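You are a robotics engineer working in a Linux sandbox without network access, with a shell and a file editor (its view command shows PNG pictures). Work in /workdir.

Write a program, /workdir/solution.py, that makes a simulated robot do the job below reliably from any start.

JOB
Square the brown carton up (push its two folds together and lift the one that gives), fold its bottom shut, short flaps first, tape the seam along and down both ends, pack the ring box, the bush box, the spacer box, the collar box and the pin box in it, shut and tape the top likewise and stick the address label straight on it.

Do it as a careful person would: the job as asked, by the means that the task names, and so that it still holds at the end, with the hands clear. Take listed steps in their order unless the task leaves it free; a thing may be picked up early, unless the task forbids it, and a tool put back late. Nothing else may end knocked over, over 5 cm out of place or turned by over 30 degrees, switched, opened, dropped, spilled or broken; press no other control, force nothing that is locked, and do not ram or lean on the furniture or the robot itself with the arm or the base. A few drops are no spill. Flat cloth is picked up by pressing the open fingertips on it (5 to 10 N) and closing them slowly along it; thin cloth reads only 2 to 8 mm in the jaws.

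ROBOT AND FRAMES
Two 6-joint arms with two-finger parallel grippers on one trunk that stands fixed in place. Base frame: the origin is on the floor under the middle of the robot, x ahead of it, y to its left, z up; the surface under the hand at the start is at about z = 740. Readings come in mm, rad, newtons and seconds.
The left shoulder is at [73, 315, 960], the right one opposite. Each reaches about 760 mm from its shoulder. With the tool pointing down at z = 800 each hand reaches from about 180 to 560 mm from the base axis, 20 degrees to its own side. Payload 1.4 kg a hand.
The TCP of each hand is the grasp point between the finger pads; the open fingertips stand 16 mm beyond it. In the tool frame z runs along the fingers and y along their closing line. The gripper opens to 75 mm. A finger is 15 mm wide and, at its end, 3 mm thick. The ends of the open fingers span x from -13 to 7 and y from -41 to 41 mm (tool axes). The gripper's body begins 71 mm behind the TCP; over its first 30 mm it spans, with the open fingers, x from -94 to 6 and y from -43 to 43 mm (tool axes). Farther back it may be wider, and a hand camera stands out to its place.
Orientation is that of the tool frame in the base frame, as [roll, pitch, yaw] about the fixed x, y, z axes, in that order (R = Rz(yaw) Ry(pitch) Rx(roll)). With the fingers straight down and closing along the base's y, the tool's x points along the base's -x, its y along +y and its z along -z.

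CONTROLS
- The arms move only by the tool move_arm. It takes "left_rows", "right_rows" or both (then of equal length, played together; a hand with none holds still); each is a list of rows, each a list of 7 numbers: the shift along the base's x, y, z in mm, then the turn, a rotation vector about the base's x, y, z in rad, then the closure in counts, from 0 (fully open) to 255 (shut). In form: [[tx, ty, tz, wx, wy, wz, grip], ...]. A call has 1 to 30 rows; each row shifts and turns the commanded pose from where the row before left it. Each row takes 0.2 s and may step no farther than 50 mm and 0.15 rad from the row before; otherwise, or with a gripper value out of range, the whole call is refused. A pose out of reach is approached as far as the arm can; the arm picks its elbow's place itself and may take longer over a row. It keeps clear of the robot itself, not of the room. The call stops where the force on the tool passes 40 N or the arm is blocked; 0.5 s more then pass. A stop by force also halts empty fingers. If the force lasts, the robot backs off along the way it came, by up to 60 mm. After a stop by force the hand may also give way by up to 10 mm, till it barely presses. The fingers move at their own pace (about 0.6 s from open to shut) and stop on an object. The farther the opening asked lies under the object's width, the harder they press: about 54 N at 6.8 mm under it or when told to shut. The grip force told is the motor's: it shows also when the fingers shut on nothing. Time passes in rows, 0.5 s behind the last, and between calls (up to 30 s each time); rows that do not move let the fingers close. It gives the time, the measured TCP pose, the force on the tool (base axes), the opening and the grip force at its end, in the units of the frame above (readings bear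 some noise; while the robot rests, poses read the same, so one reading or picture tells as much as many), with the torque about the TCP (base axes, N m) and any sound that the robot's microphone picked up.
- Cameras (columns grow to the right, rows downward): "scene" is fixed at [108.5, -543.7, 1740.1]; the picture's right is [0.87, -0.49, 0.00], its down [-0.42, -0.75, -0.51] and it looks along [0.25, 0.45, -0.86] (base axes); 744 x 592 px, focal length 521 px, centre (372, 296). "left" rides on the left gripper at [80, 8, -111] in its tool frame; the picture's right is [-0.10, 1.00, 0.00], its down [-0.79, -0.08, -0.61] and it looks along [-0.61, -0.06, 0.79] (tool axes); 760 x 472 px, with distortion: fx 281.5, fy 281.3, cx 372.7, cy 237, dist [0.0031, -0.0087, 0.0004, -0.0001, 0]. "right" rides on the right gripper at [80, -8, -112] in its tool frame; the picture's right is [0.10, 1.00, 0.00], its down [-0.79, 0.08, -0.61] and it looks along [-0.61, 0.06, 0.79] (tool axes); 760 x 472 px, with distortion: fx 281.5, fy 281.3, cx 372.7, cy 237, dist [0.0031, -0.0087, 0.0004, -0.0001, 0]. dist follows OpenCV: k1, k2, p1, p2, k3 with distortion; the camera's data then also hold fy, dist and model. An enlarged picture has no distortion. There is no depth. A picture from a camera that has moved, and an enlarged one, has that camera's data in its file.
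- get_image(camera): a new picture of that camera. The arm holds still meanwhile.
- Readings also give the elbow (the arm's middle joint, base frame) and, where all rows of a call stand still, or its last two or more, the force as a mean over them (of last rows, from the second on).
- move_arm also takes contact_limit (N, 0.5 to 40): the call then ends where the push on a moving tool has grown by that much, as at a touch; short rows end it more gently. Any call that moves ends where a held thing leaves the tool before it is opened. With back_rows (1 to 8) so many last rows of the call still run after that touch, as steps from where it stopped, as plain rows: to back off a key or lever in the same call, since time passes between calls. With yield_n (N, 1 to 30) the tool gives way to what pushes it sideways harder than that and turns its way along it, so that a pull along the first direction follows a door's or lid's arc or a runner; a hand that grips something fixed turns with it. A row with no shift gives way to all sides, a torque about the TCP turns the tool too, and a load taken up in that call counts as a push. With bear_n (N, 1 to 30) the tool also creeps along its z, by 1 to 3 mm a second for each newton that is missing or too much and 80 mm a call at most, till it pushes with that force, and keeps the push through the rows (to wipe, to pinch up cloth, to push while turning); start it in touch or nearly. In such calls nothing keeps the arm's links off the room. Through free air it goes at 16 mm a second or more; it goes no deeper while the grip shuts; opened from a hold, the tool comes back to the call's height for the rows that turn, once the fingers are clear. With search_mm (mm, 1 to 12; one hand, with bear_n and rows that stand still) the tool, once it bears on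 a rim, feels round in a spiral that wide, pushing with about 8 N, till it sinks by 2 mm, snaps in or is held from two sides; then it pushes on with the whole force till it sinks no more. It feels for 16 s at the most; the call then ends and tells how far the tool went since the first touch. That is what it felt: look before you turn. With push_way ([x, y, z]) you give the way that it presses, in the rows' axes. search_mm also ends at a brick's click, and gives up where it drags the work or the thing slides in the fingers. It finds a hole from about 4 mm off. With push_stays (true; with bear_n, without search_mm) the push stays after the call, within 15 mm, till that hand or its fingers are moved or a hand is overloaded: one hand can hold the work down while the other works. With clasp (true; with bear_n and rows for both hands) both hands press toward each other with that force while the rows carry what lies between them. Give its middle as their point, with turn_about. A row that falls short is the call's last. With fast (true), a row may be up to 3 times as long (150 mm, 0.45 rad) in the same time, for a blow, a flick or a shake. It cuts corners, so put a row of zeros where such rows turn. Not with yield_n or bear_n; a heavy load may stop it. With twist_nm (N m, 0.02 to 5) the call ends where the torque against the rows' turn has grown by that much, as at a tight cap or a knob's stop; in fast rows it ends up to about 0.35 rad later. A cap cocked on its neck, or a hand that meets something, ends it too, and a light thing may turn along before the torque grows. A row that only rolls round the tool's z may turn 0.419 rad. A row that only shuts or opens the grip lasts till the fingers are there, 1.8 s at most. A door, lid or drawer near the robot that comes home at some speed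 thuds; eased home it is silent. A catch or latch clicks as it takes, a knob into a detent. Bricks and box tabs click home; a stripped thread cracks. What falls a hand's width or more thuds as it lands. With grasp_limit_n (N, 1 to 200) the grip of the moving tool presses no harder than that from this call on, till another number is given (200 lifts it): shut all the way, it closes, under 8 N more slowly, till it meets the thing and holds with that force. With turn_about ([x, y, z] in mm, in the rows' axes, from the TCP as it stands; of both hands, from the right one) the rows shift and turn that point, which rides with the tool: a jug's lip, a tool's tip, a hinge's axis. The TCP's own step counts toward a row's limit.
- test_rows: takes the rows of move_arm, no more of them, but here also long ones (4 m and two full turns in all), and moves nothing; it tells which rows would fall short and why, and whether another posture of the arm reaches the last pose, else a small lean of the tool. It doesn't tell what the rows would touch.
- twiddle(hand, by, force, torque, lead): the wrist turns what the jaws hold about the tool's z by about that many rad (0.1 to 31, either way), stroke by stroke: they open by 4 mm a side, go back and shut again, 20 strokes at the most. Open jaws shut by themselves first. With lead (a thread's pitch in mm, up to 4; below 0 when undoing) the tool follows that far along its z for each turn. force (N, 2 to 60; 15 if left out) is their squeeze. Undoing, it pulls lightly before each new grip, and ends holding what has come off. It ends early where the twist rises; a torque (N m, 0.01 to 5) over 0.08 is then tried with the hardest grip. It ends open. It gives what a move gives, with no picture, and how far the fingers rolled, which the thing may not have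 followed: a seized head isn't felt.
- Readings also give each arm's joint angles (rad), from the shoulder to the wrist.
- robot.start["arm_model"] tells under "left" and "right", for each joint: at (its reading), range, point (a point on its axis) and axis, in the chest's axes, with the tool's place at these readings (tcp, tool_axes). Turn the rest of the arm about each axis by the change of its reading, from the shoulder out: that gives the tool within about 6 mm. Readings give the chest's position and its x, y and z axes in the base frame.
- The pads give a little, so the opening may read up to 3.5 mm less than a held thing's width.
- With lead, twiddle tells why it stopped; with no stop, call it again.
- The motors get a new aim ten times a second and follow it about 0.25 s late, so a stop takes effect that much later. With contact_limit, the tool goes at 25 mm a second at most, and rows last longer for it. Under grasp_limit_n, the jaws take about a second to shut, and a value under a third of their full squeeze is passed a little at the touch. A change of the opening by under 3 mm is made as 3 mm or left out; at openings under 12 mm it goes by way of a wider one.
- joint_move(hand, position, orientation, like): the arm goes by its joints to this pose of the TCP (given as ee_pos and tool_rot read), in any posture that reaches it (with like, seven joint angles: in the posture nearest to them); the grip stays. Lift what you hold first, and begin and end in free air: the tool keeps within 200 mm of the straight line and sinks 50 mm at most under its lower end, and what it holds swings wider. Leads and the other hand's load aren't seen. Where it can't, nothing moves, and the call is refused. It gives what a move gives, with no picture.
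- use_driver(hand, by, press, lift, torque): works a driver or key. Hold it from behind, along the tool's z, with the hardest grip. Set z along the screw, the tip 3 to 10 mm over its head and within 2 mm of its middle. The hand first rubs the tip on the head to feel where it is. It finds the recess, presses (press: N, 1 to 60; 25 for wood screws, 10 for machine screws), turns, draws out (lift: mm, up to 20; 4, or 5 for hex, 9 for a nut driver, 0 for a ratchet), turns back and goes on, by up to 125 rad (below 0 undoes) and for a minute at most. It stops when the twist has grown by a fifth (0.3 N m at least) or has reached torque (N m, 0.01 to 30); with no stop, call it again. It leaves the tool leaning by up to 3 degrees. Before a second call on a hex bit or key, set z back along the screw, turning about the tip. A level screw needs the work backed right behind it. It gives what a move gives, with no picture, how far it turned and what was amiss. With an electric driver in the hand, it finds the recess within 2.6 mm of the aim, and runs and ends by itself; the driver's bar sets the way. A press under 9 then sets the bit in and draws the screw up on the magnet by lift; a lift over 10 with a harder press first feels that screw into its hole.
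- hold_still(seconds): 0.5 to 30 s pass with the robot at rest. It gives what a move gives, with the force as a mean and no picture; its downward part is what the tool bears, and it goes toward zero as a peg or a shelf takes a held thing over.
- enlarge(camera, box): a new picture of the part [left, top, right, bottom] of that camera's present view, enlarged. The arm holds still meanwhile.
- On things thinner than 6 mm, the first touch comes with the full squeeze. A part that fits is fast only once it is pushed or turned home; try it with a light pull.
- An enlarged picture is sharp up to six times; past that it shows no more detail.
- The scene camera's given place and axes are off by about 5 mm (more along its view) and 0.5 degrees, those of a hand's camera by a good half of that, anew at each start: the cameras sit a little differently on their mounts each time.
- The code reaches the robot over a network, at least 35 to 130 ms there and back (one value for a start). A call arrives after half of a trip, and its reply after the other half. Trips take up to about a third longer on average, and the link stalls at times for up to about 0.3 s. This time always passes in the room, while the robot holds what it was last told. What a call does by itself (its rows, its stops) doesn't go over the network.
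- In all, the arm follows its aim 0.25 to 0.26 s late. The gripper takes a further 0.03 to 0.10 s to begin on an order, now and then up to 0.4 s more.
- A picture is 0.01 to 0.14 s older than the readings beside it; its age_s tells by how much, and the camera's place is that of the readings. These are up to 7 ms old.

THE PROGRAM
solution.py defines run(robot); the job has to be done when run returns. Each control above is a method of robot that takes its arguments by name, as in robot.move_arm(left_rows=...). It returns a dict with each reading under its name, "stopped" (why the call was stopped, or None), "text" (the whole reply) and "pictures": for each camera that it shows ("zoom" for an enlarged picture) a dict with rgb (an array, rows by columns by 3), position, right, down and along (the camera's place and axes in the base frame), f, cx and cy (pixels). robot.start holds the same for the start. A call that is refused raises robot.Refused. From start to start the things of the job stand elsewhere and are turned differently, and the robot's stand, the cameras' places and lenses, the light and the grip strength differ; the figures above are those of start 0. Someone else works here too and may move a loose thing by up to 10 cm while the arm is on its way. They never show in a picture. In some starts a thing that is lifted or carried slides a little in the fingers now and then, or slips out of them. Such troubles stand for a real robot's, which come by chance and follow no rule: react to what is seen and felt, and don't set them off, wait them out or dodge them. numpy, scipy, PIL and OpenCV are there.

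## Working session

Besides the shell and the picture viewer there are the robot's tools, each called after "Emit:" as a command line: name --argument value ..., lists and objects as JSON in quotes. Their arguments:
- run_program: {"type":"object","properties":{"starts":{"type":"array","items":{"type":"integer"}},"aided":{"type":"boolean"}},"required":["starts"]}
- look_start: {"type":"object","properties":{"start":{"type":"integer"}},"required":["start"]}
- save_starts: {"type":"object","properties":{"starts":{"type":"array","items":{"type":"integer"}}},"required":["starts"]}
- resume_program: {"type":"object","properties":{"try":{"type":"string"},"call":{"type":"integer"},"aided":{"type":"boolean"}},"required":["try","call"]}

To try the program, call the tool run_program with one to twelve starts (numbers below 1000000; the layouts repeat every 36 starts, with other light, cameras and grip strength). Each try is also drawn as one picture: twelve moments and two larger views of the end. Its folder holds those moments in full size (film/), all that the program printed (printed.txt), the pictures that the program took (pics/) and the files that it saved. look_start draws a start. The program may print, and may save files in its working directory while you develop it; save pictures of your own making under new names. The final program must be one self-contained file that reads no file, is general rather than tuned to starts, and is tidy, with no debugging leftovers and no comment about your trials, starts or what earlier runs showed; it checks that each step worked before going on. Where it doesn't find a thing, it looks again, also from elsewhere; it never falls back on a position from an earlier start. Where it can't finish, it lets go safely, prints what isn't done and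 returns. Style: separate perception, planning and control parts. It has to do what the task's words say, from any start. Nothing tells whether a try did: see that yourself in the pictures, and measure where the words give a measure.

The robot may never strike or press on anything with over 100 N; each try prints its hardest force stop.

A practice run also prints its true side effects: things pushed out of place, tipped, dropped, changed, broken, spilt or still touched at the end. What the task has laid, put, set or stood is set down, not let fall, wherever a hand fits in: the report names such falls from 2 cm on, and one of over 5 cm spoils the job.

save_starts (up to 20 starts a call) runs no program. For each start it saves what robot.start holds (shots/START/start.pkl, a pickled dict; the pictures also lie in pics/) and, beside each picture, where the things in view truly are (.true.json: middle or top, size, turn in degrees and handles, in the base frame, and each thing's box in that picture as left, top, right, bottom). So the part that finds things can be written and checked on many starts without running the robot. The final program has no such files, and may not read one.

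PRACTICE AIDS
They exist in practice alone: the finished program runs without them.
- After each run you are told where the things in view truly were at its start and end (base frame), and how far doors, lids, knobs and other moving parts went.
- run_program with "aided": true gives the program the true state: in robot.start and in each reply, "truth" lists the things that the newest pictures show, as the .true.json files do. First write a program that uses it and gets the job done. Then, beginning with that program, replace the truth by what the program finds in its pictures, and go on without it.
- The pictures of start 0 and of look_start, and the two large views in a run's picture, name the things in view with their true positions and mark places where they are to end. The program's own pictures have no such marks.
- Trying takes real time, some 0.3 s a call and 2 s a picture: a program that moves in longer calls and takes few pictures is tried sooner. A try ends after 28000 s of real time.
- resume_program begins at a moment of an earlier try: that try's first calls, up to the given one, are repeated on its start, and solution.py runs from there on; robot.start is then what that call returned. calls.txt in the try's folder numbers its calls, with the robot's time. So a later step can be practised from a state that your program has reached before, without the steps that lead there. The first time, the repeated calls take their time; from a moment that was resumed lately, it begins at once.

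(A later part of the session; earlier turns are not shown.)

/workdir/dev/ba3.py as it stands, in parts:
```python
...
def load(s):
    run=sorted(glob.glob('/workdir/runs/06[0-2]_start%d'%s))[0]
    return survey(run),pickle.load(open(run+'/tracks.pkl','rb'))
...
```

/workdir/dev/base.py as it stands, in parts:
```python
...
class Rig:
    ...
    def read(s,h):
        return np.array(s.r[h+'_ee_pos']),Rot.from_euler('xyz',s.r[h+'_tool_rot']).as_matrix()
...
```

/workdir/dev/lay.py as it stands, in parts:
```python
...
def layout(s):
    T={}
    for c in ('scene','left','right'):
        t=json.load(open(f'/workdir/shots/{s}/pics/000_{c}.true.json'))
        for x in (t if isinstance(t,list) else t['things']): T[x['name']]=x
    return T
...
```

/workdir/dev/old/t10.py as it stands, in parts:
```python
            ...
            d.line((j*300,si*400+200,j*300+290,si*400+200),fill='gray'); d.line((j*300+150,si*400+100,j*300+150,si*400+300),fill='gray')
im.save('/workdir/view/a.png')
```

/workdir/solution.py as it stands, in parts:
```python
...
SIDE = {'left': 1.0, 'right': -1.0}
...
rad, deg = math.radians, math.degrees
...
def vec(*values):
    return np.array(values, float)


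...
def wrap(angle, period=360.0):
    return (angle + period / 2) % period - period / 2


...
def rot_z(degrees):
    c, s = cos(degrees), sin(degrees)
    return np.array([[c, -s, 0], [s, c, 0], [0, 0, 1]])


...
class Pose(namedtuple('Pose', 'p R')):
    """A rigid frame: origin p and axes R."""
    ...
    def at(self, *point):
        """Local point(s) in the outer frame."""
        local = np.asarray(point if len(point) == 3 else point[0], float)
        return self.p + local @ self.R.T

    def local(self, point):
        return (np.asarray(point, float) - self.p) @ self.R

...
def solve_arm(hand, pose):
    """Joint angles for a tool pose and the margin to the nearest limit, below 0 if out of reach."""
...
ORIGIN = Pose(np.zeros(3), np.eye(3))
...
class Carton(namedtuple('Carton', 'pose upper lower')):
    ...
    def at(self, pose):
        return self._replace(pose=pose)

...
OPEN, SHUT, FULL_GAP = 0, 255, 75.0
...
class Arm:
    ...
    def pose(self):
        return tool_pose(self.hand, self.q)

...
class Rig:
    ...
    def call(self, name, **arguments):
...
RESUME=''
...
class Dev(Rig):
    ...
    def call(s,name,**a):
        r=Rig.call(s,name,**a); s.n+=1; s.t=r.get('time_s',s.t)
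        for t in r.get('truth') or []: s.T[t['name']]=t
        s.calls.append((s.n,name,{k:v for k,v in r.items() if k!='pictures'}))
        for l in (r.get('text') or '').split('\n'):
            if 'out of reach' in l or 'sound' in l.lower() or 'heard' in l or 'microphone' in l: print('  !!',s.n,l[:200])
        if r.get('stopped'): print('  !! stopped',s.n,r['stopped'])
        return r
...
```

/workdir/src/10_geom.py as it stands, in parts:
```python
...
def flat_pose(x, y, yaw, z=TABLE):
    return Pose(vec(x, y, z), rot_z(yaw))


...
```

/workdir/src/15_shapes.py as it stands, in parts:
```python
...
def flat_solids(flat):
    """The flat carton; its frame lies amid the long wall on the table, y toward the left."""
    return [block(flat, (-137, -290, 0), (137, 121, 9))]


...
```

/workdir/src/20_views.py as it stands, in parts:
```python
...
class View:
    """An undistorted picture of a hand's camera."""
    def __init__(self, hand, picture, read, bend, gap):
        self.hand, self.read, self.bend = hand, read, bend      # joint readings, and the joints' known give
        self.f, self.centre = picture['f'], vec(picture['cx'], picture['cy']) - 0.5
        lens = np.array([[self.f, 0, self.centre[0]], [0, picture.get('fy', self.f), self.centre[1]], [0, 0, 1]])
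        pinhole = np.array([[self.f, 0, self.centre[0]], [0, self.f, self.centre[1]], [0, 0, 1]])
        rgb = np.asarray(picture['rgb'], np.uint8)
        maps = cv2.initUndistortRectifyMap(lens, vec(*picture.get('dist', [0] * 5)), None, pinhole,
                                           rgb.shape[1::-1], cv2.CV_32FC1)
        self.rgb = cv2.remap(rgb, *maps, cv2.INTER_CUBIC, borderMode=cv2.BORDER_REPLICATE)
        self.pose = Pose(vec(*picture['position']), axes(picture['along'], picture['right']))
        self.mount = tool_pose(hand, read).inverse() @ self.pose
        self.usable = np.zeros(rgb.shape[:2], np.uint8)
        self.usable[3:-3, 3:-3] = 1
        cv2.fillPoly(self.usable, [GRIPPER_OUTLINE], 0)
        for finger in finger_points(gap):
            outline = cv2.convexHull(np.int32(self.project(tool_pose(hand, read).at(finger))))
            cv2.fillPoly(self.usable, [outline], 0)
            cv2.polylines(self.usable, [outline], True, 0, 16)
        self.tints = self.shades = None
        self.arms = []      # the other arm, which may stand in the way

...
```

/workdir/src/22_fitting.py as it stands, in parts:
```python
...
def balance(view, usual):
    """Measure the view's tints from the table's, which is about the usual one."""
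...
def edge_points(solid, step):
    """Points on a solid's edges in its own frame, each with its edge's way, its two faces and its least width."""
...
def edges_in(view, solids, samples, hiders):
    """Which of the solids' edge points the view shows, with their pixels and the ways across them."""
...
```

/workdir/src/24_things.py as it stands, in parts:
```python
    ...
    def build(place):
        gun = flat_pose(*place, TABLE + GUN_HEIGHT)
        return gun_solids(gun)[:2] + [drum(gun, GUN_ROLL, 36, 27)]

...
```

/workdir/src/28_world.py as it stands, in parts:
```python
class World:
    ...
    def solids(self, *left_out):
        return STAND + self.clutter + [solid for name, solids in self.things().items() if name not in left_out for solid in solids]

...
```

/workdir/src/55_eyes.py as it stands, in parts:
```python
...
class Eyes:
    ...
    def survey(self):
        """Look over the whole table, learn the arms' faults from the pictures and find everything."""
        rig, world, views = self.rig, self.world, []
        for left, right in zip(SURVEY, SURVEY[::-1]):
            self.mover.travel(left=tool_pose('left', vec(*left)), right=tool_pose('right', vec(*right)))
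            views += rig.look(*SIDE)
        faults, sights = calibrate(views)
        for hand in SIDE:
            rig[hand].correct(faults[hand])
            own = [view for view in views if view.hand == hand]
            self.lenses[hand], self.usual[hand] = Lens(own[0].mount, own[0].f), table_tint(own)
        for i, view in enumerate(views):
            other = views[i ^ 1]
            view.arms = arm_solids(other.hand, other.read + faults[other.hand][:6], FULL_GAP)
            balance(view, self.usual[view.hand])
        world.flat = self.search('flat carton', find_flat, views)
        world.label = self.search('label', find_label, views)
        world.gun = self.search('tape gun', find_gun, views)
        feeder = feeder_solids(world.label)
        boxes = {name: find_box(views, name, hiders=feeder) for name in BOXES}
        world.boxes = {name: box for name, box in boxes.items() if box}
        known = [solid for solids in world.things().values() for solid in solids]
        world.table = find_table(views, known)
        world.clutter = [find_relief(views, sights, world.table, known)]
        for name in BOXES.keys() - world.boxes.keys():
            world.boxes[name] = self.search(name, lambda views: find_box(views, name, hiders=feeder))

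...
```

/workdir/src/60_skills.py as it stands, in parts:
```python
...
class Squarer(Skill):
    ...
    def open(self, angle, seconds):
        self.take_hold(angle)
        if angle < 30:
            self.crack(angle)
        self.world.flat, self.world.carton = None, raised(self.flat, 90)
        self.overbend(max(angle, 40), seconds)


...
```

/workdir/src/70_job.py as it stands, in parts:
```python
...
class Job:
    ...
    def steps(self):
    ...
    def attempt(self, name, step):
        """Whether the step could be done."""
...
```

```bash
cd /workdir; cp dev/dev.py dev/old/dev_old.py; cp dev/build.py dev/old/build_old.py
cat > dev/dev.py <<'E'

# ---------------- dev only
import pickle, base64, os, sys, io, zlib, time, traceback
np.set_printoptions(precision=1, suppress=True, linewidth=200)
def plain(o):
    if isinstance(o,Pose): return ('POSE',o.p,o.R)
    if isinstance(o,(Block,Drum)): return [plain(v) for v in o]
    if isinstance(o,dict): return {k:plain(v) for k,v in o.items()}
    if isinstance(o,list): return [plain(v) for v in o]
    return o
def unplain(o):
    if isinstance(o,tuple) and len(o)==3 and isinstance(o[0],str) and o[0]=='POSE': return Pose(o[1],o[2])
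    if isinstance(o,dict): return {k:unplain(v) for k,v in o.items()}
    if isinstance(o,list): return [unplain(v) for v in o]
    return o
_G=globals()
def dumps(o,known={}):
    ids={id(v):k for k,v in _G.items() if (isinstance(v,type) and getattr(v,'__module__',None)==Pose.__module__) or k in('TAPE_GRASP','CARRY_GRASP')}
    ids.update({id(v):k for k,v in known.items() if v is not None})
    class P(pickle.Pickler):
        def persistent_id(s,x): return ids.get(id(x))
        def reducer_override(s,x): return (Relief,(x.corner,x.cell,x.heights)) if isinstance(x,Relief) else NotImplemented
    f=io.BytesIO(); P(f,4).dump(o); return zlib.compress(f.getvalue())
def loads(b,known={}):
    class U(pickle.Unpickler):
        def persistent_load(s,k): return known[k] if k in known else _G[k]
    return U(io.BytesIO(zlib.decompress(b))).load()
class D: n=0; t=0; T={}; calls=[]; views=[]; states={}; fits=[]; job=None; step=0; static=None; truths={}; fresh={}; trace=None
def note(*a):
    if D.trace is None: D.trace=open('trace.txt','w')
    print('%4d %5.0fs'%(D.n,D.t),*a,file=D.trace,flush=True)
def known():
    j=D.job; return dict(ROBOT=j.rig.robot,BUSY=j.layout and j.layout.busy,CLUTTER=j.world.clutter if j.layout else None)
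def mark():
    j=D.job
    if j.layout and D.static is None: D.static=dumps(dict(BUSY=j.layout.busy,CLUTTER=j.world.clutter))
    D.states[D.n]=dumps((j,D.step,D.n,D.T),known())
def wrapm(cls,name,before=None,after=None):
    f=getattr(cls,name)
    def g(s,*a,**k):
        if before: before(s,*a,**k)
        r=f(s,*a,**k)
        if after: after(s,r,*a,**k)
        return r
    setattr(cls,name,g)
def brief(T):
    short=lambda k: ''.join(w[0] for w in k.split()[2:4])
    return ' '.join('%s=%.0f'%(short(k),t['now']) for k,t in sorted(T.items(),key=lambda a:a[0].split()[3:4]+a[0].split()[2:3]) if 'now' in t)
def gauge(p):
    j=D.job; g=getattr(j,'gauge',None); return vec(*p) if g is None else g.at(vec(*p))
def install():
    def called(s,r,name,**a):
        D.n+=1; D.t=r.get('time_s',D.t); T={t['name']:t for t in r.get('truth') or []}
        if name in('get_image','enlarge'): D.T.update(T); D.truths[D.n]=T; D.fresh.update(T)
        elif name!='get_image': D.fresh={}
        D.calls.append((D.n,name,{k:v for k,v in r.items() if k not in('pictures','truth')},{h:(s[h].aim.p,s[h].pose.p) for h in SIDE}))
        for l in (r.get('text') or '').split('\n'):
            if 'out of reach' in l or l.startswith('heard'): note('  !',l[:160])
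        if r.get('stopped'): note('  !! stopped',r['stopped'],*[(h,s[h].force,s[h].pose.p-s[h].aim.p) for h in SIDE])
    wrapm(Rig,'call',after=called)
    def looked(s,V,*hands):
        for i,v in enumerate(V): v.n=D.n-len(V)+i+1; D.views.append(v)
    wrapm(Rig,'look',after=looked)
    def moving(s,speed=0,turn=0,push=None,rest=0,**routes):
        for h,r in routes.items():
            for p in ([r] if isinstance(r,Pose) else r):
                q,m=solve_arm(h,p)
                if m<0.5: note('  !! reach',h,p.p,q,round(m,1)); break
    wrapm(Rig,'move',before=moving)
    f=find_carton
    def fc(views,guesses,loose,hiders=()):
        t=time.process_time(); c,fit=f(views,guesses,loose,hiders); D.fits.append(([v.n for v in views],guesses,loose,hiders,c,fit)); T=D.fresh; e=''
        if 'brown carton' in T and 'brown carton back wall' in T: e='err %s'%(c.pose.p-gauge((vec(*T['brown carton']['centre'])+T['brown carton back wall']['centre'])/2))
        note('carton',c.place,'z %.0f up %.2f shear %.1f'%(c.pose.p[2],c.pose.R[2,2],c.shear),' '.join('%s=%.0f'%(k[0],c.upper[k]) for k in('left','right','near','far')),'fit %.2f'%fit,'moved',c.place-guesses[0].place,e,'|',brief(T),'%.1fs'%(time.process_time()-t)); return c,fit
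    _G['find_carton']=fc
    def tell(name,pose,dyaw=0,off=(0,0,0),period=180):
        t=D.fresh.get(name); j=D.job
        note(name,pose.p,'%.0f'%pose.yaw,*(['err',pose.at(off)-gauge(t['centre']),'%.1f'%wrap(pose.yaw-t['yaw']-dyaw-getattr(j,'gauge',ORIGIN).yaw,period),'tilt',t.get('tilt')] if t else []))
        mark()
    wrapm(Eyes,'locate_box',after=lambda s,r,name,*a: tell(name,s.world.boxes[name].pose,0,period=90))
    wrapm(Eyes,'locate_gun',after=lambda s,r: tell('red tape gun',s.world.gun,0,(93,17.5,0)))
    wrapm(Eyes,'locate_label',after=lambda s,r: tell('address label',s.world.label,90))
    wrapm(Eyes,'locate_flat',after=lambda s,r: tell('brown carton',s.world.flat,90))
    wrapm(Eyes,'locate_carton',after=lambda s,r,*a,**k: mark())
    def surveyed(s,r):
        W=s.world; P=[(b.pose.p,vec(*D.T[n]['centre'])) for n,b in W.boxes.items() if n in D.T]
        if P:
            P+=[(W.label.p,vec(*D.T['address label']['centre']))]; A,B=np.array(P)[:,0],np.array(P)[:,1]; a,b=A-A.mean(0),B-B.mean(0)
            R=rot_z(deg(math.atan2((b[:,0]*a[:,1]-b[:,1]*a[:,0]).sum(),(b[:,:2]*a[:,:2]).sum()))); D.job.gauge=Pose(A.mean(0)-R@B.mean(0),R); note('gauge',D.job.gauge.p,D.job.gauge.yaw,np.abs(D.job.gauge.at(B)-A).max())
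        note('flat',W.flat.p,W.flat.yaw,'gun',W.gun.p,W.gun.yaw,'label',W.label.p,{n:b.pose.p[:2] for n,b in W.boxes.items()})
    wrapm(Eyes,'survey',after=surveyed)
    wrapm(Job,'look_over',after=lambda s,r: note('layout',*[getattr(s.layout,k) for k in 'squaring folding bottom tipping packing top'.split()],s.layout.gun_rest.p,s.layout.gun_rest.yaw))
    def arg(a): return '%s/%.0f'%(a.p,a.yaw) if isinstance(a,Pose) else '%s lean %.0f gap %.0f'%(a.hand,deg(math.acos(-a.hold.R[2,2])),a.gap) if isinstance(a,Grasp) else '' if isinstance(a,list) and a and not isinstance(a[0],str) else str(a)
    for cls,names in ((Porter,'pick put pack'),(Squarer,'drag take_hold crack overbend'),(Folder,'crease_shorts crease_longs spread close_over_goods'),(Taper,'hold_flaps first_end along_seam second_end'),(Labeller,'peel bring stick'),(Mover,'carry recover')):
        for n in names.split():
            if hasattr(cls,n): wrapm(cls,n,before=lambda s,*a,n=n,**k: note('>',n,*[arg(x) for x in a]))
    wrapm(Taper,'roll',after=lambda s,r,*a,**k: note('   roll',a[-1],k.get('push',''),s.roller))
    wrapm(Porter,'pick',after=lambda s,r,g,*a: note('   gap %.1f'%s.rig[g.hand].opening))
    wrapm(Squarer,'squeeze',after=lambda s,r,*a,**k: note('   squeeze',a[0][-1],a[1],*[s.flat.local(s.rig[h].pose.p)-s.flat.local(s.rig[h].aim.p) for h in SIDE]))
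    def recovering(s): note('TROUBLE',sys.exc_info()[1] or '')
    _G['print']=lambda *a,**k: (_print(*a,**k), 'file' in k or note('PRINT',*a))
_print=print
def save():
    V={v.n:(v.hand,v.read,v.bend,v.gap,v.pose,v.arms) for v in D.views}
    pickle.dump(dict(static=D.static,states=D.states,calls=D.calls,truths=D.truths,views=dumps(V),fits=dumps([(*f[:3],[],*f[4:]) for f in D.fits])),open('log.pkl','wb'))
def snap(cam='scene',X=None,rr=260):
    rig=D.job.rig
    if X is None: return rig.call('get_image',camera=cam)
    p=D.job.scene; d=np.array(X,float)-p['position']; z=d@p['along']; u=p['cx']+p['f']*(d@p['right'])/z; v=p['cy']+p['f']*(d@p['down'])/z; h=rr*p['f']/z; W,H=744,592
    rig.call('enlarge',camera='scene',box=[int(max(0,u-h*W/H)),int(max(0,v-h)),int(min(W,u+h*W/H)),int(min(H,v+h))])
def extra(job): pass
def run(robot):
    install()
    if RESUME:
        static,state=pickle.loads(base64.b64decode(RESUME)); D.static=static; K=loads(static) if static else {}
        D.job,D.step,D.n,D.T=loads(state,dict(K,ROBOT=robot))
    else:
        D.job=Job(robot); D.job.scene={k:v for k,v in robot.start['pictures']['scene'].items() if k!='rgb'}
    job=D.job; steps=job.steps()
    try:
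        extra(job)
        while D.step<min(LAST+1,len(steps)):
            note('==',D.step,steps[D.step][0]); mark()
            if not job.attempt(*steps[D.step]): print('FAILED',steps[D.step][0]); break
            D.step+=1
        else:
            mark()
            if D.step==len(steps): job.attempt('clear',job.finish); print('All done.')
    except Exception: print(traceback.format_exc()[-900:])
    save()
E
cat > dev/build.py <<'E'
import sys,glob,pickle,base64
# build.py LAST [extra.py|-] [run_start call]
last=int(sys.argv[1]); res=''
if len(sys.argv)>3:
    d=glob.glob('/workdir/runs/%s*'%sys.argv[3]); assert len(d)==1,d
    log=pickle.load(open(d[0]+'/log.pkl','rb')); res=base64.b64encode(pickle.dumps((log['static'],log['states'][int(sys.argv[4])]))).decode(); print(d[0],len(res))
src=''.join(open(f).read() for f in sorted(glob.glob('/workdir/src/*.py')))
src+='\nLAST=%d\nRESUME=%r\n'%(last,res)+open('/workdir/dev/dev.py').read()
if len(sys.argv)>2 and sys.argv[2]!='-':
    for e in sys.argv[2].split(','): src+=open('/workdir/dev/%s.py'%e).read()
open('/workdir/solution.py','w').write(src); compile(src,'solution.py','exec')
E
python3 - <<'E'
p='/workdir/src/20_views.py'; s=open(p).read()
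s=s.replace("self.hand, self.read, self.bend = hand, read, bend      # joint readings, and the joints' known give","self.hand, self.gap = hand, gap\n        self.read, self.bend = read, bend       # joint readings, and the joints' known give")
open(p,'w').write(s)
p='/workdir/src/55_eyes.py'; s=open(p).read()
s=s.replace("faults[other.hand][:6], FULL_GAP)","faults[other.hand][:6], other.gap)")
open(p,'w').write(s)
E
python3 dev/build.py 2; python3 -m pyflakes solution.py 2>/dev/null | head; git add -A >/dev/null 2>&1; git commit -qm "pipeline"
```

```text
bash: git: command not found
```

Emit:
run_program --starts '[6,0,13,1]' --aided true

```text
start 6: the program ran to its end; ended at 365 s after 215 calls; force stops 0; side effects: none; picture: runs/062_start6/film.png
truly, at the start (base frame, mm): brown carton middle [502.0, 14.0, 742.0], turned -88.0 degrees; ring box middle [533.0, 234.0, 760.0], turned -174.0 degrees; brown carton inside top [457.0, 13.0, 828.0], turned -88.0 degrees; bush box middle [364.0, 417.0, 757.0], turned -82.0 degrees; spacer box middle [357.0, 302.0, 755.0], turned 174.0 degrees; collar box middle [513.0, 358.0, 756.0], turned 44.0 degrees; pin box middle [321.0, -524.0, 754.0], turned 103.0 degrees; address label middle [632.0, 310.0, 815.0], turned -103.0 degrees; red tape gun middle [484.0, -373.0, 769.0], turned -3.0 degrees; brown carton right bottom flap middle [417.0, -193.0, 745.0], turned to -0.0 degrees (shut 90.0, open 0.0); brown carton back bottom flap middle [412.0, -158.0, 752.0], turned to 0.0 degrees (shut 90.0, open 0.0); delivery note pad middle [530.0, 470.0, 746.0], turned -93.0 degrees; twine spool middle [610.0, -570.0, 785.0], turned -90.0 degrees; brown carton back wall middle [506.0, -156.0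, 752.0], turned to 178.0 degrees (shut 90.0, open 0.0); brown carton right top flap middle [597.0, -188.0, 745.0], turned to -0.0 degrees (shut 90.0, open 0.0)
truly, at the end (base frame, mm): ring box middle [398.0, 497.0, 760.0], turned -90.0 degrees; bush box middle [364.0, 417.0, 757.0], turned -82.0 degrees; spacer box middle [327.0, 498.0, 755.0], turned 179.0 degrees; collar box middle [513.0, 358.0, 756.0], turned 44.0 degrees; pin box middle [456.0, -481.0, 754.0], turned 0.0 degrees; address label middle [632.0, 310.0, 815.0], turned -103.0 degrees; brown carton left wall middle [437.0, 109.0, 829.0], turned to 92.2 degrees (shut 90.0, open 0.0); brown carton left top flap middle [527.0, 106.0, 829.0], turned to 0.1 degrees (shut 90.0, open 0.0); brown carton left bottom flap middle [347.0, 113.0, 829.0], turned to 0.0 degrees (shut 90.0, open 0.0); brown carton back wall middle [432.0, -9.0, 915.0], turned to 87.8 degrees (shut 90.0, open 0.0); brown carton back top flap middle [526.0, -13.0, 915.0], turned to 0.0 degrees (shut 90.0, open 0.0); brown carton back bottom flap middle [338.0, -5.0, 915.0], turned to 0.0 degrees (shut 90.0, open 0.0); label feeder middle [657.0, 305.0, 777.0], turned -103.0 degrees; brown carton right wall middle [427.0, -134.0, 829.0], turned to 92.2 degrees (shut 90.0, open 0.0); brown carton right bottom flap middle [337.0, -130.0, 828.0], turned to 0.0 degrees (shut 90.0, open 0.0); brown carton front top flap middle [525.0, -20.0, 742.0], turned to 0.1 degrees (shut 90.0, open 0.0)
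truly, parts that move: brown carton right bottom flap turns from 90 (shut) to 0 (open) degrees: -0 at the start, -0 to -0 on the way, 0 at the end; brown carton back bottom flap turns from 90 (shut) to 0 (open) degrees: 0 at the start, 0 to 0 on the way, 0 at the end; brown carton back wall turns from 90 (shut) to 0 (open) degrees: 178 at the start, 45 to 178 on the way, 87.8 at the end; brown carton right top flap turns from 90 (shut) to 0 (open) degrees: -0 at the start, -0 to -0 on the way, -0 at the end; brown carton left bottom flap turns from 90 (shut) to 0 (open) degrees: 0 at the start, 0 to 0 on the way, 0 at the end; brown carton front bottom flap turns from 90 (shut) to 0 (open) degrees: 0 at the start, 0 to 0.3 on the way, 0.3 at the end; brown carton left wall turns from 90 (shut) to 0 (open) degrees: 2 at the start, 2 to 135 on the way, 92.2 at the end; brown carton left top flap turns from 90 (shut) to 0 (open) degrees: 0 at the start, 0 to 0.1 on the way, 0.1 at the end

start 0: the program ran to its end; ended at 256 s after 155 calls; force stops 0; side effects: none; picture: runs/062_start0/film.png
truly, at the start (base frame, mm): brown carton middle [436.0, 46.0, 742.0], turned -91.0 degrees; ring box middle [445.0, 283.0, 760.0], turned -51.0 degrees; brown carton inside top [391.0, 47.0, 828.0], turned -91.0 degrees; bush box middle [304.0, 273.0, 757.0], turned 76.0 degrees; spacer box middle [423.0, 403.0, 755.0], turned -173.0 degrees; collar box middle [344.0, 436.0, 756.0], turned -77.0 degrees; pin box middle [389.0, -514.0, 754.0], turned -132.0 degrees; address label middle [550.0, 335.0, 815.0], turned -90.0 degrees; red tape gun middle [451.0, -323.0, 769.0], turned -11.0 degrees; delivery note pad middle [480.0, 520.0, 746.0],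 turned -93.0 degrees; brown carton right bottom flap middle [343.0, -158.0, 745.0], turned to -0.0 degrees (shut 90.0, open 0.0); twine spool middle [560.0, -520.0, 785.0], turned -90.0 degrees; brown carton back bottom flap middle [340.0, -123.0, 752.0], turned to 0.0 degrees (shut 90.0, open 0.0); brown carton right wall middle [433.0, -159.0, 745.0], turned to 2.0 degrees (shut 90.0, open 0.0); brown carton back wall middle [434.0, -124.0, 752.0], turned to 178.0 degrees (shut 90.0, open 0.0); brown carton back top flap middle [527.0, -125.0, 752.0], turned to 0.0 degrees (shut 90.0, open 0.0)
truly, at the end (base frame, mm): brown carton middle [418.0, -48.0, 742.0], turned -91.0 degrees; ring box middle [445.0, 283.0, 760.0], turned -51.0 degrees; bush box middle [292.0, 530.0, 757.0], turned 90.0 degrees; spacer box middle [423.0, 403.0, 755.0], turned -173.0 degrees; collar box middle [344.0, 436.0, 756.0], turned -77.0 degrees; pin box middle [389.0, -514.0, 754.0], turned -132.0 degrees; address label middle [550.0, 335.0, 815.0], turned -90.0 degrees; brown carton back wall middle [418.0, -42.0, 915.0], turned to 88.1 degrees (shut 90.0, open 0.0); brown carton back top flap middle [512.0, -43.0, 916.0], turned to -0.3 degrees (shut 90.0, open 0.0); brown carton right wall middle [417.0, -167.0, 829.0], turned to 91.9 degrees (shut 90.0, open 0.0); brown carton right top flap middle [507.0, -168.0, 829.0], turned to -0.0 degrees (shut 90.0, open 0.0); brown carton back bottom flap middle [324.0, -41.0, 915.0], turned to 0.0 degrees (shut 90.0, open 0.0); brown carton right bottom flap middle [327.0, -166.0, 829.0], turned to 0.0 degrees (shut 90.0, open 0.0); brown carton left wall middle [420.0, 77.0, 829.0], turned to 91.9 degrees (shut 90.0, open 0.0); brown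 carton left bottom flap middle [330.0, 78.0, 829.0], turned to 0.0 degrees (shut 90.0, open 0.0); brown carton front top flap middle [512.0, -49.0, 742.0], turned to 0.0 degrees (shut 90.0, open 0.0)
truly, parts that move: brown carton right bottom flap turns from 90 (shut) to 0 (open) degrees: -0 at the start, -0 to -0 on the way, 0 at the end; brown carton back bottom flap turns from 90 (shut) to 0 (open) degrees: 0 at the start, 0 to 0 on the way, 0 at the end; brown carton right wall turns from 90 (shut) to 0 (open) degrees: 2 at the start, 2 to 135 on the way, 91.9 at the end; brown carton back wall turns from 90 (shut) to 0 (open) degrees: 178 at the start, 45 to 178 on the way, 88.1 at the end; brown carton back top flap turns from 90 (shut) to 0 (open) degrees: 0 at the start, -0.3 to 0 on the way, -0.3 at the end; brown carton left bottom flap turns from 90 (shut) to 0 (open) degrees: 0 at the start, 0 to 0 on the way, 0 at the end; brown carton front bottom flap turns from 90 (shut) to 0 (open) degrees: 0 at the start, 0 to 0.1 on the way, 0.1 at the end; brown carton left wall turns from 90 (shut) to 0 (open) degrees: 2 at the start, 2 to 135 on the way, 91.9 at the end

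start 13: the program ran to its end; ended at 192 s after 106 calls; force stops 0; side effects: none; picture: runs/062_start13/film.png
truly, at the start (base frame, mm): brown carton middle [375.0, 135.0, 742.0], turned -90.0 degrees; ring box middle [392.0, 317.0, 760.0], turned 78.0 degrees; brown carton inside top [330.0, 135.0, 828.0], turned -90.0 degrees; bush box middle [224.0, 469.0, 757.0], turned -28.0 degrees; spacer box middle [563.0, 213.0, 755.0], turned -28.0 degrees; collar box middle [413.0, 473.0, 756.0], turned -84.0 degrees; pin box middle [344.0, -390.0, 754.0], turned 96.0 degrees; address label middle [525.0, 380.0, 815.0], turned -90.0 degrees; brown carton back bottom flap middle [281.0, -35.0, 752.0], turned to 0.0 degrees (shut 90.0, open 0.0); brown carton back wall middle [375.0, -35.0, 752.0], turned to 178.0 degrees (shut 90.0, open 0.0); brown carton front bottom flap middle [281.0, 135.0, 742.0], turned to 0.0 degrees (shut 90.0, open 0.0); brown carton left bottom flap middle [285.0, 170.0, 749.0], turned to 0.0 degrees (shut 90.0, open 0.0); brown carton back top flap middle [469.0, -35.0, 752.0], turned to 0.0 degrees (shut 90.0, open 0.0); brown carton left wall middle [375.0, 170.0, 749.0], turned to 2.0 degrees (shut 90.0, open 0.0); brown carton front top flap middle [469.0, 135.0, 742.0], turned to 0.0 degrees (shut 90.0, open 0.0); brown carton left top flap middle [465.0, 170.0, 749.0], turned to 0.0 degrees (shut 90.0, open 0.0)
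truly, at the end (base frame, mm): brown carton middle [375.0, 135.0, 742.0], turned -90.0 degrees; ring box middle [346.0, 426.0, 760.0], turned 90.0 degrees; brown carton inside top [330.0, 135.0, 828.0], turned -90.0 degrees; bush box middle [224.0, 469.0, 757.0], turned -28.0 degrees; spacer box middle [262.0, 567.0, 755.0], turned -119.0 degrees; collar box middle [413.0, 473.0, 756.0], turned -84.0 degrees; pin box middle [344.0, -390.0, 754.0], turned 96.0 degrees; address label middle [525.0, 380.0, 815.0], turned -90.0 degrees; delivery note pad middle [430.0, 570.0, 746.0], turned -93.0 degrees; brown carton right bottom flap middle [285.0, -70.0, 745.0], turned to -0.0 degrees (shut 90.0, open 0.0); brown carton back bottom flap middle [281.0, -35.0, 752.0], turned to 0.0 degrees (shut 90.0, open 0.0); brown carton right wall middle [375.0, -70.0, 745.0], turned to 2.0 degrees (shut 90.0, open 0.0); brown carton back wall middle [375.0, -35.0, 752.0], turned to 178.0 degrees (shut 90.0, open 0.0); red tape gun middle [399.0, -273.0, 769.0], turned 5.0 degrees; brown carton right top flap middle [465.0, -70.0, 745.0], turned to -0.0 degrees (shut 90.0, open 0.0); brown carton back top flap middle [469.0, -35.0, 752.0], turned to 0.0 degrees (shut 90.0, open 0.0)
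truly, parts that move: brown carton back bottom flap turns from 90 (shut) to 0 (open) degrees: 0 at the start, 0 to 0 on the way, 0 at the end; brown carton back wall turns from 90 (shut) to 0 (open) degrees: 178 at the start, 178 to 178 on the way, 178 at the end; brown carton front bottom flap turns from 90 (shut) to 0 (open) degrees: 0 at the start, 0 to 0 on the way, 0 at the end; brown carton left bottom flap turns from 90 (shut) to 0 (open) degrees: 0 at the start, 0 to 0 on the way, 0 at the end; brown carton back top flap turns from 90 (shut) to 0 (open) degrees: 0 at the start, 0 to 0 on the way, 0 at the end; brown carton left wall turns from 90 (shut) to 0 (open) degrees: 2 at the start, 2 to 2 on the way, 2 at the end; brown carton front top flap turns from 90 (shut) to 0 (open) degrees: 0 at the start, 0 to 0 on the way, 0 at the end; brown carton left top flap turns from 90 (shut) to 0 (open) degrees: 0 at the start, 0 to 0 on the way, 0 at the end
make room: there is no way to grasp the collar box
make room: there is no way to grasp the collar box
make room: there is no way to grasp the collar box
make room: there is no way to grasp the collar box
FAILED make room

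start 1: the program ran to its end; ended at 248 s after 152 calls; force stops 0; side effects: none; picture: runs/062_start1/film.png
truly, at the start (base frame, mm): brown carton middle [441.0, 65.0, 742.0], turned -90.0 degrees; ring box middle [463.0, 315.0, 760.0], turned 2.0 degrees; brown carton inside top [397.0, 65.0, 828.0], turned -90.0 degrees; bush box middle [372.0, 427.0, 757.0], turned 162.0 degrees; spacer box middle [546.0, 300.0, 755.0], turned 70.0 degrees; collar box middle [467.0, 410.0, 756.0], turned 5.0 degrees; pin box middle [531.0, -488.0, 754.0], turned 36.0 degrees; address label middle [664.0, 286.0, 815.0], turned -88.0 degrees; brown carton back bottom flap middle [347.0, -105.0, 752.0], turned to 0.0 degrees (shut 90.0, open 0.0); brown carton front bottom flap middle [347.0, 65.0, 742.0], turned to 0.0 degrees (shut 90.0, open 0.0); brown carton right bottom flap middle [350.0, -140.0, 745.0], turned to -0.0 degrees (shut 90.0, open 0.0); brown carton left bottom flap middle [352.0, 100.0, 749.0], turned to 0.0 degrees (shut 90.0, open 0.0); brown carton back wall middle [440.0, -105.0, 752.0], turned to 178.0 degrees (shut 90.0, open 0.0); brown carton left wall middle [441.0, 100.0, 749.0], turned to 2.0 degrees (shut 90.0, open 0.0); brown carton back top flap middle [534.0, -106.0, 752.0], turned to 0.0 degrees (shut 90.0, open 0.0); brown carton front top flap middle [535.0, 64.0, 742.0], turned to 0.0 degrees (shut 90.0, open 0.0)
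truly, at the end (base frame, mm): brown carton middle [457.0, -25.0, 742.0], turned -93.0 degrees; ring box middle [374.0, 530.0, 760.0], turned 1.0 degrees; bush box middle [372.0, 427.0, 757.0], turned 162.0 degrees; spacer box middle [546.0, 300.0, 755.0], turned 70.0 degrees; collar box middle [467.0, 410.0, 756.0], turned 5.0 degrees; pin box middle [531.0, -488.0, 754.0], turned 36.0 degrees; address label middle [664.0, 286.0, 815.0], turned -88.0 degrees; brown carton back wall middle [457.0, -21.0, 915.0], turned to 89.0 degrees (shut 90.0, open 0.0); brown carton back top flap middle [551.0, -26.0, 916.0], turned to -0.1 degrees (shut 90.0, open 0.0); brown carton right wall middle [451.0, -145.0, 829.0], turned to 91.0 degrees (shut 90.0, open 0.0); brown carton right top flap middle [541.0, -149.0, 829.0], turned to 0.0 degrees (shut 90.0, open 0.0); brown carton back bottom flap middle [364.0, -17.0, 915.0], turned to 0.0 degrees (shut 90.0, open 0.0); brown carton right bottom flap middle [361.0, -140.0, 829.0], turned to 0.0 degrees (shut 90.0, open 0.0); brown carton left wall middle [463.0, 99.0, 829.0], turned to 91.0 degrees (shut 90.0, open 0.0); brown carton front top flap middle [551.0, -29.0, 742.0], turned to 0.0 degrees (shut 90.0, open 0.0); brown carton left bottom flap middle [373.0, 103.0, 829.0], turned to 0.0 degrees (shut 90.0, open 0.0)
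truly, parts that move: brown carton back bottom flap turns from 90 (shut) to 0 (open) degrees: 0 at the start, 0 to 0 on the way, 0 at the end; brown carton front bottom flap turns from 90 (shut) to 0 (open) degrees: 0 at the start, 0 to 0.1 on the way, 0.1 at the end; brown carton right bottom flap turns from 90 (shut) to 0 (open) degrees: -0 at the start, -0 to -0 on the way, 0 at the end; brown carton left bottom flap turns from 90 (shut) to 0 (open) degrees: 0 at the start, 0 to 0 on the way, 0 at the end; brown carton back wall turns from 90 (shut) to 0 (open) degrees: 178 at the start, 45 to 178 on the way, 89 at the end; brown carton left wall turns from 90 (shut) to 0 (open) degrees: 2 at the start, 2 to 135 on the way, 91 at the end; brown carton back top flap turns from 90 (shut) to 0 (open) degrees: 0 at the start, -0.1 to 0 on the way, -0.1 at the end; brown carton front top flap turns from 90 (shut) to 0 (open) degrees: 0 at the start, 0 to 0.1 on the way, 0 at the end
```

```bash
cd /workdir; grep -v squeeze runs/062_start6/trace.txt | cut -c1-230; echo; grep -v squeeze runs/062_start13/trace.txt | cut -c1-230; grep -h -e carton -e '!' runs/062_start[01]/trace.txt | cut -c1-230
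```

```text
   0     0s == 0 look over the table
  62    76s gauge [-7.2 -1.2  0. ] 0.13838339663923252 5.459083879062291
  62    76s flat [485.5  12.5 740. ] 2.8245804918311985 gun [ 379.1 -386.1  769. ] -4.598777046549305 label [618.6 313.1 815. ] {'ring box': array([523.9, 233.8]), 'bush box': array([359.3, 414. ]), 'spacer box': array([352.2, 303
  62    76s layout [410 -35   0] [380 -50   0] [460 -58  32] [420 -50   0] [370   0   0] [460 -58  32] [ 370. -460.  769.] -100.0
  62    76s == 1 make room
  66   112s pin box [ 316.  -526.3  754. ] 12 err [ 1.  -1.9  0. ] -0.7 tilt 0
  66   112s > pick right lean 0 gap 62 [ 316.  -526.3  754. ]/12  2.5 [ 316.  -526.3  754. ]
  71   119s    gap 39.5
  71   119s > put right lean 0 gap 62 [ 452. -482.  754.]/-90
  83   135s spacer box [352.5 299.8 755. ] 84 err [ 3.5 -1.9  0. ] 0.1 tilt 0
  83   135s > pick left lean 0 gap 68 [352.5 299.8 755. ]/84  2.5 [352.5 299.8 755. ]
  90   145s    gap 45.7
  90   145s > put left lean 0 gap 68 [326. 496. 755.]/90
 102   169s ring box [530.4 234.4 760. ] 97 err [5.2 0.4 0. ] 0.5 tilt 0
 102   169s > pick left lean 0 gap 75 [530.4 234.4 760. ]/97  2.5 [530.4 234.4 760. ]
 109   178s    gap 53.8
 109   178s > put left lean 0 gap 75 [396. 496. 760.]/180
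 122   202s red tape gun [ 378.3 -386.6  769. ] -4 err [-5.5 -1.8  0. ] -0.7 tilt 0
 122   202s > pick right lean 0 gap 50 [ 378.3 -386.6  769. ]/-4  4.0 [ 479.  -377.8  769. ]
 129   212s    gap 21.8
 129   212s > put right lean 0 gap 50 [ 370. -460.  769.]/-100
 135   224s == 2 square the carton up
 147   242s brown carton [488.7   6.  740. ] 3 err [-6. -8. -2.] 1.3 tilt 0
 147   242s > drag 
 167   277s brown carton [431.8 -22.8 740. ] -3 err [ 2.9 -1.7 -2. ] -2.0 tilt 0
 176   290s pin box [ 450.3 -477.9  754. ] -89 err [0.3 3.2 0. ] 1.3 tilt 0
 176   290s brown carton [417.7 -22.  740. ] 0 err [-11.2  -0.9  -2. ] 1.2 tilt 0
 176   290s > drag 
 192   315s brown carton [416.3 -29.  740. ] 1 err [-8.5 -1.8 -2. ] 2.7 tilt 0
 192   315s > take_hold 2
 199   328s > crack 2
 205   337s > overbend 40 7.0
 215   365s carton [426.8 -17.3  -2.7] z 827 up 0.00 shear 0.2 l=-0 r=0 n=0 f=-0 fit 0.89 moved [ 9.4 90.  -3.5]  | bb=0 lb=0 rb=0 bt=0 ft=0 lt=0 bw=88 lw=92 rw=92 0.1s

   0     0s == 0 look over the table
  62    79s gauge [-11.   -0.8   0. ] -0.13300489915007083 2.3161997732727286
  62    79s flat [359.9 133.1 740. ] 1.1628737570101668 gun [ 294.9 -300.6  769. ] 5.640965780586954 label [513.5 378.4 815. ] {'ring box': array([382.2, 314.9]), 'bush box': array([215.9, 467.5]), 'spacer box': array([550.1, 211.
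  62    79s layout [410 -35   0] [320 -25   0] [440 -33  24] [400 -50  12] [330 -25   0] [440 -33  24] [ 230. -360.  769.] -90.0
  62    79s == 1 make room
  66   114s collar box [382.8 560.9 756. ] -3 err [-20.3  89.7   0. ] -9.0 tilt 0
  66   114s PRINT make room: there is no way to grasp the collar box
  66   114s > recover
  71   125s ring box [382.8 315.7 760. ] 168 err [1.1 0.3 0. ] 0.5 tilt 0
  71   125s > pick left lean 12 gap 75 [382.8 315.7 760. ]/168  2.5 [382.8 315.7 760. ]
  78   135s    gap 53.8
  78   135s > put left lean 12 gap 75 [340. 426. 760.]/180
  90   158s spacer box [554.9 210.8 755. ] 61 err [ 2.5 -0.2  0. ] -0.5 tilt 0
  90   158s > pick left lean 0 gap 68 [554.9 210.8 755. ]/61  2.5 [554.9 210.8 755. ]
  97   167s    gap 45.5
  97   167s > put left lean 0 gap 68 [256. 566. 755.]/-30
 106   192s PRINT make room: there is no way to grasp the collar box
 106   192s > recover
 106   192s PRINT make room: there is no way to grasp the collar box
 106   192s > recover
 106   192s PRINT make room: there is no way to grasp the collar box
 106   192s PRINT FAILED make room
 100   166s == 2 square the carton up
 106   175s brown carton [422.2  51.6 740. ] 1 err [-8.6 -2.1 -2. ] 2.0 tilt 0
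 116   189s brown carton [420.7 -41.2 740. ] -1 err [-0.8  2.1 -2. ] -0.0 tilt 0
 122   196s brown carton [415.7 -45.7 740. ] 0 err [-5.8 -2.4 -2. ] 0.9 tilt 0
 132   208s brown carton [417.5 -50.1 740. ] -0 err [-0.  -2.8 -2. ] -0.7 tilt 0
 155   256s carton [413.7 -39.3  -0.1] z 827 up 0.00 shear 1.2 l=0 r=-0 n=-0 f=-1 fit 0.96 moved [-3.5 88.7  0.2]  | bb=0 lb=0 rb=0 bt=-0 ft=0 rt=-0 bw=88 lw=92 rw=92 0.1s
  99   160s == 2 square the carton up
 105   168s brown carton [428.4  58.6 740. ] -0 err [ 2.9 -1.5 -2. ] 1.2 tilt 0
 115   182s brown carton [449.3 -20.  740. ] -0 err [ 4.3 -1.  -2. ] 1.2 tilt 0
 121   188s brown carton [449.8 -18.5 740. ] 1 err [ 4.8  0.5 -2. ] 2.9 tilt 0
 131   200s brown carton [451.  -30.1 740. ] -2 err [ 5.1 -1.1 -2. ] 0.9 tilt 0
 152   248s carton [440.9 -28.1  -4.1] z 830 up 0.00 shear 1.9 l=0 r=0 n=0 f=-1 fit 0.95 moved [-6.6 81.1 -1.6] err [-1.   0.9  1.5] | bb=0 lb=0 rb=0 bt=-0 ft=0 rt=0 bw=89 lw=91 rw=91 0.1s
```

```bash
cd /workdir; cat > dev/lib.py <<'E'
import glob,json
from PIL import Image
for _f in sorted(glob.glob('/workdir/src/*.py')): exec(compile(open(_f).read(),_f,'exec'))
LAST=99;RESUME=''
exec(open('/workdir/dev/dev.py').read())
def loadpic(f):
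    p=json.load(open(f[:-4]+'.json')); p['rgb']=np.array(Image.open(f).convert('RGB')); return p
class Run:
    def __init__(s,name):
        d=glob.glob('/workdir/runs/%s'%name if 'start' in name else '/workdir/runs/%s_*'%name); assert len(d)==1,d
        s.dir=d[0]; s.log=pickle.load(open(s.dir+'/log.pkl','rb')); s.meta=loads(s.log['views']); s.fits=loads(s.log['fits']); s.K=loads(s.log['static']) if s.log['static'] else {}
        s.truths=s.log['truths']; s.calls={c[0]:c for c in s.log['calls']}; s.last=s.job(10**6); s.first=min(s.calls)-1
    def job(s,n):
        ks=[k for k in s.log['states'] if k<=n] or [min(s.log['states'])]; return loads(s.log['states'][max(ks)],dict(s.K,ROBOT=None))[0]
    def file(s,n,cam='*'):
        f=glob.glob('%s/pics/%03d_%s.png'%(s.dir,n+1-(s.first if not glob.glob('%s/pics/%03d_*.png'%(s.dir,max(s.meta)+1)) else 0),cam)); return f[0]
    def view(s,n):
        h,read,bend,gap,pose,arms=s.meta[n]; v=View(h,loadpic(s.file(n,h)),read,bend,gap); v.pose,v.arms,v.n=pose,arms,n
        balance(v,s.last.eyes.usual[h]); return v
    def true(s,n,name):
        t=s.truths[n].get(name); g=getattr(s.last,'gauge',ORIGIN); return t and g@flat_pose(*t['centre'][:2],t['yaw'],t['centre'][2])
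def draw(v,solids,colour=(0,255,0),im=None,k=1):
    im=cv2.resize(v.rgb,None,fx=k,fy=k,interpolation=cv2.INTER_CUBIC) if im is None else im
    if solids:
        _,px,_=edges_in(v,solids,[edge_points(x,5.0) for x in solids],[])
        for p in px: cv2.circle(im,tuple(int(c) for c in (p+.5)*k),1 if k>1 else 0,colour,-1)
    return im
def sheet(ims,cols=2,f='/workdir/view/a.png',scale=1):
    ims=list(ims)
    while len(ims)%cols: ims.append(ims[0]*0)
    im=np.vstack([np.hstack(ims[i:i+cols]) for i in range(0,len(ims),cols)])
    if scale!=1: im=cv2.resize(im,None,fx=scale,fy=scale,interpolation=cv2.INTER_AREA)
    Image.fromarray(im).save(f)
E
cat > /tmp/v.py <<'E'
exec(open('/workdir/dev/lib.py').read())
R=Run('062_start13'); v=R.view(66); W=R.job(62).world; a=draw(v,[W.boxes['collar box']]); draw(v,[R.job(66).world.boxes['collar box']],(255,0,0),a)
R=Run('062_start6'); ims=[a]
for n in (191,192): v=R.view(n); ims.append(draw(v,flat_solids(R.job(192).world.flat)))
ims.append(draw(R.view(215),R.fits[-1][4].solids()))
sheet(ims)
E
python3 /tmp/v.py
```

```text
Traceback (most recent call last):
  File "/tmp/v.py", line 2, in <module>
    R=Run('062_start13'); v=R.view(66); W=R.job(62).world; a=draw(v,[W.boxes['collar box']]); draw(v,[R.job(66).world.boxes['collar box']],(255,0,0),a)
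                            ~~~~~~^^^^
  File "<string>", line 18, in view
  File "<string>", line 16, in file
IndexError: list index out of range
```

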